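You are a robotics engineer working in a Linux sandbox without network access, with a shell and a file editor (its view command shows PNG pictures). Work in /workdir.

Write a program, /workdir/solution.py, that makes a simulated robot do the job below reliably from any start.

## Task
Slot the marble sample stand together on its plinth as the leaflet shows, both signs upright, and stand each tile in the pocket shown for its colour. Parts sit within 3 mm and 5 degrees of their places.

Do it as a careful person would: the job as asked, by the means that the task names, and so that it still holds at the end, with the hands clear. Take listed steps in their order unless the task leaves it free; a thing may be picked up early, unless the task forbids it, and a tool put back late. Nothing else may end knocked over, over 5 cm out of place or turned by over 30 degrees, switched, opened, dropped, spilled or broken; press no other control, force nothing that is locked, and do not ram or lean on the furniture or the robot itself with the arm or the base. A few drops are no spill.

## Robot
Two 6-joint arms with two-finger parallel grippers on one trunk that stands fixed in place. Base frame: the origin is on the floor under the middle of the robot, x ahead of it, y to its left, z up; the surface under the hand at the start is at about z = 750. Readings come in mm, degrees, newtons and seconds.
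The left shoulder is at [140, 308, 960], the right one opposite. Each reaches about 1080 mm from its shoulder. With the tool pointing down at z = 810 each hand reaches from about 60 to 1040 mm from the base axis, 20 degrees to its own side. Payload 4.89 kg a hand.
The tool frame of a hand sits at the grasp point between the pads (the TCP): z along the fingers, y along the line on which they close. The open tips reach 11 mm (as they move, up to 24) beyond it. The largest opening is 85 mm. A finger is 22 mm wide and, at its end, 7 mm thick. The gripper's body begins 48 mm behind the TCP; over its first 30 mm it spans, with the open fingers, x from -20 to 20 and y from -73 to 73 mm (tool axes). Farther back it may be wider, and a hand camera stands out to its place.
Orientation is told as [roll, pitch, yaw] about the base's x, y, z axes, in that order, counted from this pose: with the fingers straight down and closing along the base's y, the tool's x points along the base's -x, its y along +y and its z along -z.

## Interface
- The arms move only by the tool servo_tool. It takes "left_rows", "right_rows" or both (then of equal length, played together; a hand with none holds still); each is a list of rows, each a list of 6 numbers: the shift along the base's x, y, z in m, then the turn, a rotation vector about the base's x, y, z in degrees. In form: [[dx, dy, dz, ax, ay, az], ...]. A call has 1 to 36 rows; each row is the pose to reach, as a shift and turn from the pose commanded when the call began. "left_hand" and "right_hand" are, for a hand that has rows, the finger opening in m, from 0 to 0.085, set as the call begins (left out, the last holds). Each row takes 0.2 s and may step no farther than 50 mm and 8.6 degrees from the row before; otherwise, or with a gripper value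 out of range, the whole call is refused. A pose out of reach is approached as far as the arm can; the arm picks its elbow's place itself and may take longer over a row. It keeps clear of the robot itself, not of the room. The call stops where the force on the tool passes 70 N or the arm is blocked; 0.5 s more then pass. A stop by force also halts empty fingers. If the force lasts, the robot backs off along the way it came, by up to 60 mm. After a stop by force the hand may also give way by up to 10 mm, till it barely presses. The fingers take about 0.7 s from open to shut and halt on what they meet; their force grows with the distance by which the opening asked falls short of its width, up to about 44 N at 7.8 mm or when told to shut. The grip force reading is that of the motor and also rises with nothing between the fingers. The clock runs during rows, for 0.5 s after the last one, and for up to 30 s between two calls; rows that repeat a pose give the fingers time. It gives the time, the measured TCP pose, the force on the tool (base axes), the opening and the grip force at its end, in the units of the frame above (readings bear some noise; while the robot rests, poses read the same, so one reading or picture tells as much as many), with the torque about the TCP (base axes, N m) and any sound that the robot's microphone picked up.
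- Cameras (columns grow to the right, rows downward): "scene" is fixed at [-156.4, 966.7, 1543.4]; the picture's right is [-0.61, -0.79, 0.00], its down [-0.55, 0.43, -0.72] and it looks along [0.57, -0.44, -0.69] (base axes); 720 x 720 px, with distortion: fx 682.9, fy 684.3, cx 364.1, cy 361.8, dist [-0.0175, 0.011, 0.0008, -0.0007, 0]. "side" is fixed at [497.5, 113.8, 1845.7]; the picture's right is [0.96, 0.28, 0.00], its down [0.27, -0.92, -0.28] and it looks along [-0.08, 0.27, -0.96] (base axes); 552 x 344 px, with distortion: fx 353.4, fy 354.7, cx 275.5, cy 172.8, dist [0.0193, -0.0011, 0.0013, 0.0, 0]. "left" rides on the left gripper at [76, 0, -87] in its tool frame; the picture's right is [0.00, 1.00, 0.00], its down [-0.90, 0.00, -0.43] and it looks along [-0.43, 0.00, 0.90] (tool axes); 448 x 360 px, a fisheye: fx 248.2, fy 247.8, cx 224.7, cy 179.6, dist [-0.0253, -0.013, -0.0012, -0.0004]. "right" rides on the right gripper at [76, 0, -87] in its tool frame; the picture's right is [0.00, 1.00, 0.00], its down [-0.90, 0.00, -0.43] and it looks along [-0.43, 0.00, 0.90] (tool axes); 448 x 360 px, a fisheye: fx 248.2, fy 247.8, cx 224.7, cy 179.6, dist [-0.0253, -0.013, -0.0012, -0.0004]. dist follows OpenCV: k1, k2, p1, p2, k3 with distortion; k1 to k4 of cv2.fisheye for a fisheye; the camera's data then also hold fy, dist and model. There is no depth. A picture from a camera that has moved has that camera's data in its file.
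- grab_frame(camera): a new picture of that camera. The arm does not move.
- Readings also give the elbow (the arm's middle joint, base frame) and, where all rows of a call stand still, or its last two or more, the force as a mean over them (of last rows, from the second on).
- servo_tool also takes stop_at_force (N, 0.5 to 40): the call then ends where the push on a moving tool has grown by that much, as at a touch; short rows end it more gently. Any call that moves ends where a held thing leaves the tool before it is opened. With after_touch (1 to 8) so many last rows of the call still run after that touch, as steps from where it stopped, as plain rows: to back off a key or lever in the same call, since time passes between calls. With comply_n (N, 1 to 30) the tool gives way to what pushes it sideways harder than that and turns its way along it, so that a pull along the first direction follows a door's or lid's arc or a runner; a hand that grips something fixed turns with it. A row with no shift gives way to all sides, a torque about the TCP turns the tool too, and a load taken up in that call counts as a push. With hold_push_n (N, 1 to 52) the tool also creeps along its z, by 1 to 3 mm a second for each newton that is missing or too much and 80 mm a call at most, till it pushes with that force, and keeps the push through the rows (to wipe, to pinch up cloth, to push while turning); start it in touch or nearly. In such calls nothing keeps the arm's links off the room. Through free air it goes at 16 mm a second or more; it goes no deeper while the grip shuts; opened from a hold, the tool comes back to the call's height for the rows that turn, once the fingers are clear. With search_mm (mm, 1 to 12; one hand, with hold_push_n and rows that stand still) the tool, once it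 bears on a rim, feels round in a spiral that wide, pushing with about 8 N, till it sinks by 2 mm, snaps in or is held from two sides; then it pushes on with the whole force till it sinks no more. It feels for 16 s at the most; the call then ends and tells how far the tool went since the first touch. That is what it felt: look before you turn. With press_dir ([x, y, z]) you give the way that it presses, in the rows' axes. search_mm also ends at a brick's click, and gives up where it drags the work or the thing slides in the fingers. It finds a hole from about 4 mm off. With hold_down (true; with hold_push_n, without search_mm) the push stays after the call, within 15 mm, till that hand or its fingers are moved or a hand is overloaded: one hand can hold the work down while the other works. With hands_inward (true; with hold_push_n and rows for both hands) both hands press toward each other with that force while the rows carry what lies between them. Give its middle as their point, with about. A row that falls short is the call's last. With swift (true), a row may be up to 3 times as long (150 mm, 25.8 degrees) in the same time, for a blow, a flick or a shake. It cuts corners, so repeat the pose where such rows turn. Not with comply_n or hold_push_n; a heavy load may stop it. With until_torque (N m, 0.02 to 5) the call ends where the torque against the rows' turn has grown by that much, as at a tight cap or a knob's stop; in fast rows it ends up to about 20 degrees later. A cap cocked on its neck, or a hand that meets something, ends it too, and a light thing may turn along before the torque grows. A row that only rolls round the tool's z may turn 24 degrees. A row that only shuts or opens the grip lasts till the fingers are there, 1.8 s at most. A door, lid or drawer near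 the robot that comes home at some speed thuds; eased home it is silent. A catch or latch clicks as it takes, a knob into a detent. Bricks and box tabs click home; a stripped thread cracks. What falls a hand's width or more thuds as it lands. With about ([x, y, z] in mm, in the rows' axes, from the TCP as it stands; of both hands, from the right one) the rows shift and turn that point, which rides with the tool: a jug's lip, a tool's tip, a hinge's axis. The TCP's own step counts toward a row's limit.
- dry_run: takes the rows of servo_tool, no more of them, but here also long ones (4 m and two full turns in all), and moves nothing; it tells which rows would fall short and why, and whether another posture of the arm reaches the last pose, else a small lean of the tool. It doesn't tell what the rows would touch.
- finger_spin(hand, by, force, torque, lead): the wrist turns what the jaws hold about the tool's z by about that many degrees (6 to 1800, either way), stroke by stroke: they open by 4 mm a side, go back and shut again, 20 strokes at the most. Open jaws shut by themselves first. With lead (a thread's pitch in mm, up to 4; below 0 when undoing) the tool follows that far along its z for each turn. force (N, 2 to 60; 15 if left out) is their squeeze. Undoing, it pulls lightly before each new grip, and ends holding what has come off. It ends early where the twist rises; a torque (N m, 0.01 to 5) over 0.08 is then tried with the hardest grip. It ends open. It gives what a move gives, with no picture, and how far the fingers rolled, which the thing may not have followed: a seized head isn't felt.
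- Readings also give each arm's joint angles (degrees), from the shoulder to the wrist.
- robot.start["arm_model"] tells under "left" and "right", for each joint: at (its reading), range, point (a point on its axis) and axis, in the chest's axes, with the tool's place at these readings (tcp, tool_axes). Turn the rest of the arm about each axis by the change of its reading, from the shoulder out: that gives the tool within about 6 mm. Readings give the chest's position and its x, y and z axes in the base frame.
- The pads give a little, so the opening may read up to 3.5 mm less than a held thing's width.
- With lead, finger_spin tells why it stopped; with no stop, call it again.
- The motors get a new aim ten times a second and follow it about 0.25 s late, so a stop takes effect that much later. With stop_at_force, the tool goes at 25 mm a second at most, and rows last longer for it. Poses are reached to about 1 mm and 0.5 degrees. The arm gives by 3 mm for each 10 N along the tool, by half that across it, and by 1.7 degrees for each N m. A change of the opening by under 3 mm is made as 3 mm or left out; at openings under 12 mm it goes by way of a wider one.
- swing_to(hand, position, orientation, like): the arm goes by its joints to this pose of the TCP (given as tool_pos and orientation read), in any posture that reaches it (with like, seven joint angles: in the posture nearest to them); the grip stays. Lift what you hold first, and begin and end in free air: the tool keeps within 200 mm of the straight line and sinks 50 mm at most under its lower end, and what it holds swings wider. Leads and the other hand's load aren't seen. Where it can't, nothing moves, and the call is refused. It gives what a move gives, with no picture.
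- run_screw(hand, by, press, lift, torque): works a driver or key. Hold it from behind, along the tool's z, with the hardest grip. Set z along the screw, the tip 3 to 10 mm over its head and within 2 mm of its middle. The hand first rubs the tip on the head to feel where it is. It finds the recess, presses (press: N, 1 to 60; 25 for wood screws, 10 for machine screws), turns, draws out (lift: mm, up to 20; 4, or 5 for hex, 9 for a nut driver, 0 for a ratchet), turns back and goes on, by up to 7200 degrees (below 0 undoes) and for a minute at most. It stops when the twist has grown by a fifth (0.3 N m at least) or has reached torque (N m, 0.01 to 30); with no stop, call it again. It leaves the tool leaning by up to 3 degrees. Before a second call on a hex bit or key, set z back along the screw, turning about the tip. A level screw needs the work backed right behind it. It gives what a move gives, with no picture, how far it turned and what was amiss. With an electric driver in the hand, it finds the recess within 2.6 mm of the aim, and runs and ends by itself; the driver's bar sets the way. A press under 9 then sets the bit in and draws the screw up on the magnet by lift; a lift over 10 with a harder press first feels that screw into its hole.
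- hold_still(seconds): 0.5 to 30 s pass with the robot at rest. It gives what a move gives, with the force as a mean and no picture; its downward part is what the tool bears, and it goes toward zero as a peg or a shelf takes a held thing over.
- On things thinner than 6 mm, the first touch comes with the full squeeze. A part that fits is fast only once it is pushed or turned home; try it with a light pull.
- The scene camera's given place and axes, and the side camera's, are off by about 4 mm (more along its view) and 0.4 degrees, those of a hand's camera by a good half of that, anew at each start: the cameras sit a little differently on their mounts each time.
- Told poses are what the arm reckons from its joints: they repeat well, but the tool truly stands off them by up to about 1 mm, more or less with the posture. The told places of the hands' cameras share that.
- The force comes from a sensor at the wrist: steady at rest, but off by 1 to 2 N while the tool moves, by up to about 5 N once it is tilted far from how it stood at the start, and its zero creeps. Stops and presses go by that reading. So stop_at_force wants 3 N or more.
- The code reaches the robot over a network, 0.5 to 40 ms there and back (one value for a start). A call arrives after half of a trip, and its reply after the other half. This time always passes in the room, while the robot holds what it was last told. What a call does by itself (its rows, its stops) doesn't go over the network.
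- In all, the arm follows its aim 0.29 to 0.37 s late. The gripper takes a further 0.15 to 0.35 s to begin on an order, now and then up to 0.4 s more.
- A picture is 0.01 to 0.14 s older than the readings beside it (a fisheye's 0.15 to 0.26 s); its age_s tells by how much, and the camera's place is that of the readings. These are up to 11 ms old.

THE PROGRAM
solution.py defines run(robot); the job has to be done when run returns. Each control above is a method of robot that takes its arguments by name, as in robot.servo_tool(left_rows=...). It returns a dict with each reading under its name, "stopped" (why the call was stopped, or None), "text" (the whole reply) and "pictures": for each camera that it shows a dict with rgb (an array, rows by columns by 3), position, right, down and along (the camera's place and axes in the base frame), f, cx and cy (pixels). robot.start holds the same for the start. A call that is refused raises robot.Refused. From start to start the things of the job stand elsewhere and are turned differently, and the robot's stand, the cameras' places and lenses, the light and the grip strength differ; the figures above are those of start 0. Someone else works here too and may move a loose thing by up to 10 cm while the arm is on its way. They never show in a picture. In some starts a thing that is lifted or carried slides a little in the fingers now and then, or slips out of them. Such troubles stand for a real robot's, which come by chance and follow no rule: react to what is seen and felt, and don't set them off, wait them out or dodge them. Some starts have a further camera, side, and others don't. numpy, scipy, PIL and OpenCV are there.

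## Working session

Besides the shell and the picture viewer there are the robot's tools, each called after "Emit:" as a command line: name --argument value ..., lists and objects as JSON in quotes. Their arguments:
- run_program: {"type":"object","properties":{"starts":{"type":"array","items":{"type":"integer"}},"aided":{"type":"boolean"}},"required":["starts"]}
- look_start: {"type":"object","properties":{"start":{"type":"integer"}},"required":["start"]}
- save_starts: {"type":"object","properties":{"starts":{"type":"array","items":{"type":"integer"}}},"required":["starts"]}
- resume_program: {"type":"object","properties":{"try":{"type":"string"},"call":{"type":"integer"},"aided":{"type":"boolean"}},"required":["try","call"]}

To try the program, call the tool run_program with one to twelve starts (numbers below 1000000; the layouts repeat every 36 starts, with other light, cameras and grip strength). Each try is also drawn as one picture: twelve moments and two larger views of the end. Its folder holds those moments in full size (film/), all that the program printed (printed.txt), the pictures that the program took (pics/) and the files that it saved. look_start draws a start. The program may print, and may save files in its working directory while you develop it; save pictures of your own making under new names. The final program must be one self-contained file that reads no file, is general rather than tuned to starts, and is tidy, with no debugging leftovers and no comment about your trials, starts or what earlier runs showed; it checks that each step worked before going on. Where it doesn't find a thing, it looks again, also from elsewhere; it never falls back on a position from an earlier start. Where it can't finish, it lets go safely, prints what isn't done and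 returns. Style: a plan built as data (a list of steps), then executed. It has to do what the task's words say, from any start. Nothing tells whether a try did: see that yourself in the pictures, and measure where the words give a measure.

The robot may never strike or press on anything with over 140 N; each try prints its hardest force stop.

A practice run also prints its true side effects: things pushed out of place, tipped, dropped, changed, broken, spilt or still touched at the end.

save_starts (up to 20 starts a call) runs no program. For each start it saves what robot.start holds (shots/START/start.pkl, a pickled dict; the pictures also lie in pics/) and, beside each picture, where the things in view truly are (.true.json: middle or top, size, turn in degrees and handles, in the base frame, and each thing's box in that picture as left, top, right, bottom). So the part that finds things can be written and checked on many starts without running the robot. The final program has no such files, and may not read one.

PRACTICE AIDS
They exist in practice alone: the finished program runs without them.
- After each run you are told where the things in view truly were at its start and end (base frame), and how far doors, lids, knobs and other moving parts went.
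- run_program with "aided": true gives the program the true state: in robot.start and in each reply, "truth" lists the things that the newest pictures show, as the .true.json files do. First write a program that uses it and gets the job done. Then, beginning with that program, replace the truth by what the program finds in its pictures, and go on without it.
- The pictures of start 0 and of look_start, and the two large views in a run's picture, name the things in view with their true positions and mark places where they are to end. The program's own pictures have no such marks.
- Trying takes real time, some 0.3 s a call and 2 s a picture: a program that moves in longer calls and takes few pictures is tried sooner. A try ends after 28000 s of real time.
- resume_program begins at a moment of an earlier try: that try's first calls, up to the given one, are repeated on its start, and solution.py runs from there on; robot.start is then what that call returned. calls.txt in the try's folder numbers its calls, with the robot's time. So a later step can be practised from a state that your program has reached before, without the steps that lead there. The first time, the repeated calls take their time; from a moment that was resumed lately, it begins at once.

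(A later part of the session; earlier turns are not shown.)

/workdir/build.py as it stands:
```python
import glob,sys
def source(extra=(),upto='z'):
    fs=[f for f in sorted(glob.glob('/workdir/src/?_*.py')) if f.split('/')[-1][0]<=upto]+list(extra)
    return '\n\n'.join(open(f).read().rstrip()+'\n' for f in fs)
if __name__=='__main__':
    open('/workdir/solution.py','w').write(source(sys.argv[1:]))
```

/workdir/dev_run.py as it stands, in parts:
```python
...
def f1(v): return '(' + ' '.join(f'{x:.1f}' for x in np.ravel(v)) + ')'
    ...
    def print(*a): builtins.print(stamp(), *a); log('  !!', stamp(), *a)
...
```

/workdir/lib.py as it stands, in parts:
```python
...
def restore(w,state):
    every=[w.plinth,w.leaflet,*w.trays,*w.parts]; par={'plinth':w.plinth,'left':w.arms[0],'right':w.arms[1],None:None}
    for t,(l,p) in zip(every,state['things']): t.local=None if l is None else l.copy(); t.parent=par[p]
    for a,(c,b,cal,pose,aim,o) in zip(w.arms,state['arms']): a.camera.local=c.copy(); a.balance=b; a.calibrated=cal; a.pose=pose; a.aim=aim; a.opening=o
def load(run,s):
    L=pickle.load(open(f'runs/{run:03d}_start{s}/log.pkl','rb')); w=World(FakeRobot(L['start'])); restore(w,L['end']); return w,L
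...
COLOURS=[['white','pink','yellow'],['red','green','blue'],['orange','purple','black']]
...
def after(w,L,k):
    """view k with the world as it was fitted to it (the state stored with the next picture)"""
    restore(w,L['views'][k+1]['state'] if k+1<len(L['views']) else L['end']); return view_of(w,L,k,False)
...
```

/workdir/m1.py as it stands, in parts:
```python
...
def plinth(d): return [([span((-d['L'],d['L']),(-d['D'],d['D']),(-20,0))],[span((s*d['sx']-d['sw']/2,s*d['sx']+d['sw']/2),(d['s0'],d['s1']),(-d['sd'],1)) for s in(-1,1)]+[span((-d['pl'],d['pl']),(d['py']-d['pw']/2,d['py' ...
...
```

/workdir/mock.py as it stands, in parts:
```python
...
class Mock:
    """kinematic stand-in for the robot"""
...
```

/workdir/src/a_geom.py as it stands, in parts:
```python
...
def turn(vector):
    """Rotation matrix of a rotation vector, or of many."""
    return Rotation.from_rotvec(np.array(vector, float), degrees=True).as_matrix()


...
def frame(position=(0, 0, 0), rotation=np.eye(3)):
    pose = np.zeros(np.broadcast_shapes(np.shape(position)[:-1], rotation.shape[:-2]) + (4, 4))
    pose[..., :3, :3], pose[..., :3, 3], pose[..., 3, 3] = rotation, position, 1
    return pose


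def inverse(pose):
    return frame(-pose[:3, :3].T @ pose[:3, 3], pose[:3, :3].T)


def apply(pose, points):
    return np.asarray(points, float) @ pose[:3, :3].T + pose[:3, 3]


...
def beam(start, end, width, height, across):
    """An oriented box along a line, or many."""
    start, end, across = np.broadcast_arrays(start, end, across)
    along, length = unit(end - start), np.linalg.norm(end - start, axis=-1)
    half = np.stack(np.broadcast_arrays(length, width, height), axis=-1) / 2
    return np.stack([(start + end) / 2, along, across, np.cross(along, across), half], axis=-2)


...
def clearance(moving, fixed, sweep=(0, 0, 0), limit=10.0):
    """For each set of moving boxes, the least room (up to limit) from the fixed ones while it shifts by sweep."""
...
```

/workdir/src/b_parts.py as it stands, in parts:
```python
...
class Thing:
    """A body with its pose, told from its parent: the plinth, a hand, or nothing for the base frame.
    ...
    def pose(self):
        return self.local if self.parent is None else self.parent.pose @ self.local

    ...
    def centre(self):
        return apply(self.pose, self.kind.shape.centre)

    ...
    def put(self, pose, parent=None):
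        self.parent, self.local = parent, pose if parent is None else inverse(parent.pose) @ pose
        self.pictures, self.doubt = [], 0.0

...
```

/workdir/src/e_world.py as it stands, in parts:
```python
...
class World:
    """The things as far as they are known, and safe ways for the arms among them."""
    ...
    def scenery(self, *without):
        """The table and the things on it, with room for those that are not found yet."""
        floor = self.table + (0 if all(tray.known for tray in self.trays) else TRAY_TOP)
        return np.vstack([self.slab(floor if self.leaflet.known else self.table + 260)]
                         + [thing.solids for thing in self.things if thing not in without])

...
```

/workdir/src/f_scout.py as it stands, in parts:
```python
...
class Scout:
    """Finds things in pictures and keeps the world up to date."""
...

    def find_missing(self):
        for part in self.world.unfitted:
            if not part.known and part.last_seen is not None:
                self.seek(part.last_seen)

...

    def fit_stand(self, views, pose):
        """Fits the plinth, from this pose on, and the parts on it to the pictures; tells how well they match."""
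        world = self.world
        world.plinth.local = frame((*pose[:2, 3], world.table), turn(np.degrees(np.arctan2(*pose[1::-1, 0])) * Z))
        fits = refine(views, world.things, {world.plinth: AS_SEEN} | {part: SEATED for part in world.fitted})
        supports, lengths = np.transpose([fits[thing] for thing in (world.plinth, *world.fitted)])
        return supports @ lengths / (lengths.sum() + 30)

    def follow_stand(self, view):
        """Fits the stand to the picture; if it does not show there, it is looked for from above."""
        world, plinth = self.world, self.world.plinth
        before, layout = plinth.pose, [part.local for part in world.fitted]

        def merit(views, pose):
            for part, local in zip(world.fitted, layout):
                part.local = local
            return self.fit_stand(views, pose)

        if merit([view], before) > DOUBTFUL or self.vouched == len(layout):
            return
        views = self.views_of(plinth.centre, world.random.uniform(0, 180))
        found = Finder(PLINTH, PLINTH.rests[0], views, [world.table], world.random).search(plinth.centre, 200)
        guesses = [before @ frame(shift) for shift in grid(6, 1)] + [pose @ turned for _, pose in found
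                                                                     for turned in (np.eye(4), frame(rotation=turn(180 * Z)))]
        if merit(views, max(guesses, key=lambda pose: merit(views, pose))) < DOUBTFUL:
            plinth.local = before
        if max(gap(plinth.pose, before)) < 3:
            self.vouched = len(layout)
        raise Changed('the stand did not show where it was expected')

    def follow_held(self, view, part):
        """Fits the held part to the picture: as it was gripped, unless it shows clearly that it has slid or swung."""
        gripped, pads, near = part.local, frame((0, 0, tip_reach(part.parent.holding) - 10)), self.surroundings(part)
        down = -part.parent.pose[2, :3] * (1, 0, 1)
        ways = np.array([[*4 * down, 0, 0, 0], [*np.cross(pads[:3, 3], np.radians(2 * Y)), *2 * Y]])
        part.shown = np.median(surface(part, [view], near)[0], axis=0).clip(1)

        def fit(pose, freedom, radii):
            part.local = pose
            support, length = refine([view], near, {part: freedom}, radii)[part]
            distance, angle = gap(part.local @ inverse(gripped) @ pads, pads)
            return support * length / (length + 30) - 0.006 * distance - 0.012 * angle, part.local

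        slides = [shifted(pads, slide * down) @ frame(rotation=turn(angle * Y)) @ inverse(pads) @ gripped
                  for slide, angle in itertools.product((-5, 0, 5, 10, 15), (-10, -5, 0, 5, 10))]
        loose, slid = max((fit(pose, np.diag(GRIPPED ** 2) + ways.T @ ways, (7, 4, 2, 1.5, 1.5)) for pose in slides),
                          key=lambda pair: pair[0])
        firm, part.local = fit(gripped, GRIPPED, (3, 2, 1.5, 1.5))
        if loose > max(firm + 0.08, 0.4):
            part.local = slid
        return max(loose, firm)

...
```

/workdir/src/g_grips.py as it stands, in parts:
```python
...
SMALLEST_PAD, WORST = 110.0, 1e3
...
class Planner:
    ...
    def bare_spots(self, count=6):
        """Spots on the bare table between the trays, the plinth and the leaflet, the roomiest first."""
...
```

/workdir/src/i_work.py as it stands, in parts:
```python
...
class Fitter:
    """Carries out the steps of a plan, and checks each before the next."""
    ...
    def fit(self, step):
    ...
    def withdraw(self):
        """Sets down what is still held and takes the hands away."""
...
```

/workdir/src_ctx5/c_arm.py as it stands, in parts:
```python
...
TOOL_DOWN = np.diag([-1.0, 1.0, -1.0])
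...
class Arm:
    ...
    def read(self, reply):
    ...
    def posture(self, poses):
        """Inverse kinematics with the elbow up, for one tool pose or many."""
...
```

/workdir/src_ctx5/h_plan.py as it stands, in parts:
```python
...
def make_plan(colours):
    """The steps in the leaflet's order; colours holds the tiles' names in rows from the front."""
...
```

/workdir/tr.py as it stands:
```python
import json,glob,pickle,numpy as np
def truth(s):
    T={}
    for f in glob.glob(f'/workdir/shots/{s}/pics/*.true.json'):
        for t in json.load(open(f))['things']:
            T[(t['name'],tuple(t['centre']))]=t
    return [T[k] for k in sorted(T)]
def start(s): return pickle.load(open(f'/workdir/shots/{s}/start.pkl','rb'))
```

```bash
cd /workdir; cat mock.py; python - <<'E'
from lib import *
w,L=load(14,2); print([(s['label'],s['fitted']) for s in L['steps']][:8])
E
```

```text
from lib import *
class Mock:
    """kinematic stand-in for the robot"""
    class Refused(Exception): pass
    def __init__(s,n):
        s.start=dict(tr.start(n)); s.start['truth']=tr.truth(n); s.t=0; s.calls=0; s.pics=0
        s.arms={h:Arm(FakeRobot(s.start),h) for h in('left','right')}; s.rep=dict(s.start)
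    def servo_tool(s,**k):
        h='left' if 'left_rows' in k else 'right'; a=s.arms[h]; rows=np.array(k[h+'_rows']); assert 1<=len(rows)<=36
        d=np.diff(np.vstack([np.zeros(6),rows]),axis=0)
        assert np.linalg.norm(d[:,:3],axis=1).max()<=.05,d
        R=Rotation.from_rotvec(np.vstack([np.zeros(3),rows[:,3:]]),degrees=True); assert np.degrees((R[1:]*R[:-1].inv()).magnitude()).max()<8.6
        s.worst=max(getattr(s,'worst',0),np.linalg.norm(d[:,3:],axis=1).max())
        P=frame(a.pose[:3,3]+1000*rows[:,:3],turn(rows[:,3:])@a.pose[:3,:3]); assert a.slack(P).min()>-2,a.slack(P)
        a.pose=P[-1]; s.t+=.2*len(rows)+.6; s.calls+=1
        s.rep[h+'_tool_pos']=a.pose[:3,3]; s.rep[h+'_orientation']=Rotation.from_matrix(a.pose[:3,:3]@TOOL_DOWN).as_euler('xyz',degrees=True)
        if h+'_hand' in k: s.rep[h+'_grip_width']=1000*k[h+'_hand']
        s.rep['stopped']=None; return dict(s.rep)
    def grab_frame(s,camera): s.pics+=1; return s.start
[('the brass plate', []), ('the left side', [0]), ('the right side', [0, 2]), ('the front rail', [0, 2, 3]), ('the middle rail', [0, 2, 3, 4]), ('the back rail', [0, 2, 3, 4, 5]), ('the header sign', [0, 2, 3, 4, 5, 6]), ('the orange tile', [0, 2, 3, 4, 5, 6, 1])]
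```

```bash
cd /workdir; cat > _p.py <<'E'
# _p.py RUN WHAT N START... : executor on a kinematic mock. WHAT = all (whole plan) or a word of a step's label (that part lies flat at N random places)
from mock import *
run,what,N=int(sys.argv[1]),sys.argv[2],int(sys.argv[3])
World.look=lambda s,a:None
World.inspect=lambda *a,**k:None
for n in ('confirm','follow_held','follow_stand','fit_stand','find_missing'): setattr(Scout,n,lambda *a:None)
Scout.seated=lambda *a:True
def setup(s,i):
    w,L=load(run,s); rb=Mock(s); w.robot=rb; st=L['steps'][i]; restore(w,st['state']); plan=make_plan(COLOURS)
    for step,j in zip(plan,st['fitted']): step.part=w.parts[j]
    for a in w.arms: a.robot=rb; a.pose=a.aim=rb.arms[a.name].pose=a.pose; rb.rep[a.name+'_tool_pos']=a.pose[:3,3]; rb.rep[a.name+'_orientation']=Rotation.from_matrix(a.pose[:3,:3]@TOOL_DOWN).as_euler('xyz',degrees=True)
    f=Fitter(w,Scout(w)); old=rb.servo_tool; f.notes=[]
    def sv(**k):
        r=old(**k); h='left' if 'left_rows' in k else 'right'
        if h+'_hand' in k and not any(k[h+'_rows'][0]) and len(k[h+'_rows'])==1 and 1000*k[h+'_hand']<f.w: r[h+'_grip_width']=rb.rep[h+'_grip_width']=f.w
        return r
    rb.servo_tool=sv; oc=f.choose; os_=f.seize
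    def choose(step):
        t0=time.time()
        try: p,t=oc(step)
        except NoWay: f.notes.append('NOWAY'); raise KeyError
        f.notes.append(f"{t.arm.name[0]}{'F' if t.final else 'H' if t.onward else 'S'}{t.cost:.0f}"+(f"({time.time()-t0:.0f}s)" if time.time()-t0>4 else '')); return p,t
    def seize(part,t,*a): f.w=t.width; return os_(part,t,*a)
    f.choose,f.seize=choose,seize
    return w,L,f,plan,rb
for s in map(int,sys.argv[4:]):
    if what=='all':
        w,L,f,plan,rb=setup(s,0)
        for st in plan: f.fit(st); f.notes.append('|')
        f.withdraw(); print(s,''.join(f.notes),f'{rb.t:.0f}s',flush=True); continue
    rng=np.random.default_rng(s)
    for n in range(N):
        i=rng.choice([k for k,st in enumerate(make_plan(COLOURS)) if what in st.label]); w,L,f,plan,rb=setup(s,i); step=plan[i]
        part=next(p for p in w.loose if p.kind is step.kind); a,b=part.centre,(w.plinth.pose@step.place)[:3,3]; part.local=None
        rest=min(part.kind.rests,key=lambda r:apply(r,part.kind.shape.centre)[2]+rng.random()*2)
        for _ in range(5000):
            xy=a+(b-a)*rng.random()+rng.normal(size=3)*35; z=rng.choice([0,12,20]); g=Thing('g',part.kind,frame((*xy[:2],750+z+.1),turn(rng.uniform(0,360)*Z))@rest)
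            F=w.scenery()
            if clearance(g.solids,F)>-.3 and clearance(beam(g.centre-Z,g.centre,20,20,X)[None],F,-(g.centre[2]-750-z+1)*Z)<0: break
        else: continue
        part.put(g.pose); where=f1(apply(inverse(w.plinth.pose),g.centre).round())
        try: f.fit(step); r='ok'
        except (KeyError,Trouble) as e: r='FAIL'
        print(s,step.label,where,' '.join(f.notes),r,flush=True)
E
(python _p.py 14 all 0 2 0 11 > /tmp/h1.txt 2>&1 &  python _p.py 14 header 3 1 7 19 > /tmp/h2.txt 2>&1; wait); cat /tmp/h1.txt /tmp/h2.txt | tail -60
```

```text
    ~~~~~~~~~~^^^^^^^^^^^^^^^^^^^^^^^^^^^^^^^^^^^^^^^^^^^^^^^^^^^^^^^^^^^^^^^^^^^^^
  File "/workdir/_p.py", line 23, in seize
    def seize(part,t,*a): f.w=t.width; return os_(part,t,*a)
                                              ~~~^^^^^^^^^^^
  File "/tmp/sol_6228.py", line 1809, in seize
    arm.go(rows, opening, rest=1, stop_at_force=7)
    ~~~~~~^^^^^^^^^^^^^^^^^^^^^^^^^^^^^^^^^^^^^^^^
  File "/tmp/sol_6228.py", line 548, in go
    stopped = self.play(poses, opening, rest, **options)
  File "/tmp/sol_6228.py", line 537, in play
    reply = self.robot.servo_tool(**{f'{self.name}_rows': rows.tolist()}, **options)
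  File "/workdir/_p.py", line 14, in sv
    r=old(**k); h='left' if 'left_rows' in k else 'right'
  File "/workdir/mock.py", line 14, in servo_tool
    P=frame(a.pose[:3,3]+1000*rows[:,:3],turn(rows[:,3:])@a.pose[:3,:3]); assert a.slack(P).min()>-2,a.slack(P)
                                                                                 ^^^^^^^^^^^^^^^^^^^
AssertionError: [-2.27 -1.96 -1.66 -1.38 -1.1  -0.84 -0.58 -0.34 -0.1   0.13  0.35  0.55  0.75  0.93  1.11  1.28  1.43  1.58  1.72  1.84  1.96  2.06  2.16  2.24  2.32  2.38  2.44  2.48  2.48]
1 the header sign (282.0 101.0 15.0) rH16 lS3 rF0 ok
1 the header sign (266.0 120.0 15.0) rH15 lS3 rF0 ok
1 the header sign (128.0 162.0 3.0) NOWAY FAIL
7 the header sign (140.0 -292.0 15.0) lH16 rS3 lF0 ok
the header sign: the right arm finds no free way
the header sign: the right arm finds no free way
the header sign: the right arm finds no free way
the header sign: the right arm finds no free way
the header sign: the right arm finds no free way
the header sign: the right arm finds no free way
the header sign: the right arm finds no free way
the header sign: the right arm finds no free way
the header sign: the right arm finds no free way
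the header sign: the right arm finds no free way
the header sign: the right arm finds no free way
the header sign: the right arm finds no free way
the header sign: the right arm finds no free way
the header sign: the right arm finds no free way
the header sign: the right arm finds no free way
the header sign: the right arm finds no free way
the header sign: the right arm finds no free way
7 the header sign (118.0 -215.0 15.0) lH16 rS3 rS3 rS3 rS3 rS3 rS3 rS3 rS3 rS3 rS3 rS3 rS3 rS3 rS3 rS3 rS3 rS3 FAIL
the header sign: the right arm finds no free way
the header sign: the right arm finds no free way
the header sign: the right arm finds no free way
the header sign: the right arm finds no free way
the header sign: the right arm finds no free way
the header sign: the right arm finds no free way
the header sign: the right arm finds no free way
the header sign: the right arm finds no free way
the header sign: the right arm finds no free way
the header sign: the right arm finds no free way
the header sign: the right arm finds no free way
the header sign: the right arm finds no free way
the header sign: the right arm finds no free way
the header sign: the right arm finds no free way
the header sign: the right arm finds no free way
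the header sign: the right arm finds no free way
the header sign: the right arm finds no free way
7 the header sign (102.0 -202.0 15.0) lH16 rS3 rS3 rS3 rS3 rS3 rS3 rS3 rS3 rS3 rS3 rS3 rS3 rS3 rS3 rS3 rS3 rS3 FAIL
19 the header sign (264.0 -103.0 3.0) NOWAY FAIL
19 the header sign (321.0 -168.0 3.0) NOWAY FAIL
19 the header sign (241.0 -58.0 3.0) NOWAY FAIL
```

```bash
cd /workdir; sed -i 's/a.slack(P).min()>-2/a.slack(P).min()>-8/' mock.py; cat > _a.py <<'E'
src=open('_p.py').read()
pre,post=src.split("for s in map(int,sys.argv[4:]):")
exec(pre)
def spy(cls,name,after):
    old=getattr(cls,name)
    def new(self,*a,**k):
        r=old(self,*a,**k); after(self,r,*a,**k); return r
    setattr(cls,name,new)
spy(Planner,'by_other_hand',lambda self,r,picks,puts: print('  hand',{a.name:int((c<WORST).sum()) for a,c in picks.items()},len(r)))
spy(Planner,'shared',lambda self,r,*a: print('  shared',r.sum(),end=''))
spy(Planner,'stages',lambda self,r,*a: print('  stages',len(r),len(list(self.bare_spots())),end=''))
spy(Planner,'by_stage',lambda self,r,*a: print('  by_stage',[round(o.cost) for o in r][:5]))
spy(Planner,'meeting',lambda self,r,*a: print('  meeting',None if r is None else f1(r[:3,3])))
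def rt(self,r,arm,goal,o):
    if r is None:
        for p in (arm.aim,goal): q=arm.posture(p); print('  route',arm.name,f1(p[:3,3]),f1(p[:3,2]),{k:round(float(q[k])) for k in ('roll','lean','bend','stretch')})
        raise KeyError
spy(World,'route',rt)
exec("for s in map(int,sys.argv[4:]):"+post)
E
(python _a.py 14 header 2 7 > /tmp/h1.txt 2>&1 &  python _a.py 14 header 1 19 > /tmp/h2.txt 2>&1; wait); cat /tmp/h1.txt /tmp/h2.txt | tail -60
```

```text
  stages 10 6  by_stage [524, 514, 514, 518, 520]
  shared 446  stages 80 6  by_stage [4, 5, 4, 3, 7]
  meeting (511.2 83.1 913.5)
  hand {'left': 4} 1
  stages 23 6  by_stage [3, 5]
7 the header sign (140.0 -292.0 15.0) lH16 rS3 lF0 ok
  stages 9 6  by_stage [525, 514, 514, 518, 520]
  shared 470  stages 76 6  by_stage [3, 5, 7, 5, 6]
  meeting (474.6 81.8 916.1)
  hand {'left': 4} 1
  stages 21 6  by_stage [3, 5]
  route right (516.3 84.8 949.5) (-0.7 0.3 -0.6) {'roll': 61, 'lean': 35, 'bend': 66, 'stretch': 703}
  route right (350.5 297.9 811.5) (0.6 0.0 -0.8) {'roll': -63, 'lean': -34, 'bend': 147, 'stretch': 624}
7 the header sign (118.0 -215.0 15.0) lH16 rS3 FAIL
19 the header sign (264.0 -103.0 3.0) NOWAY FAIL
```

```bash
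cd /workdir && cp -r src src_ctx6 && wc -l src/*.py && ls
```

```text
   213 src/a_geom.py
   169 src/b_parts.py
   169 src/c_arm.py
   382 src/d_vision.py
   162 src/e_world.py
   354 src/f_scout.py
   248 src/g_grips.py
    38 src/h_plan.py
   249 src/i_work.py
    16 src/j_run.py
  2000 total
_a.py
_b.py
_c.py
_cf.py
_col.py
_col2.py
_h.py
_k.py
_m.py
_p.py
_s.py
base.py
build.py
dev_log.py
dev_run.py
dev_survey.py
dev_x.py
ed.py
env.sh
lib.py
m1.pkl
m1.py
m2.py
m3.py
m4.py
m5.py
m6.py
meas.py
mock.py
moved.py
nt.sh
ov.py
ovh.py
pics
planes.py
raw.py
runs
shots
show.py
solution.py
src
src_ctx4
src_ctx5
src_ctx6
start0
t1.py
tr.py
v
```

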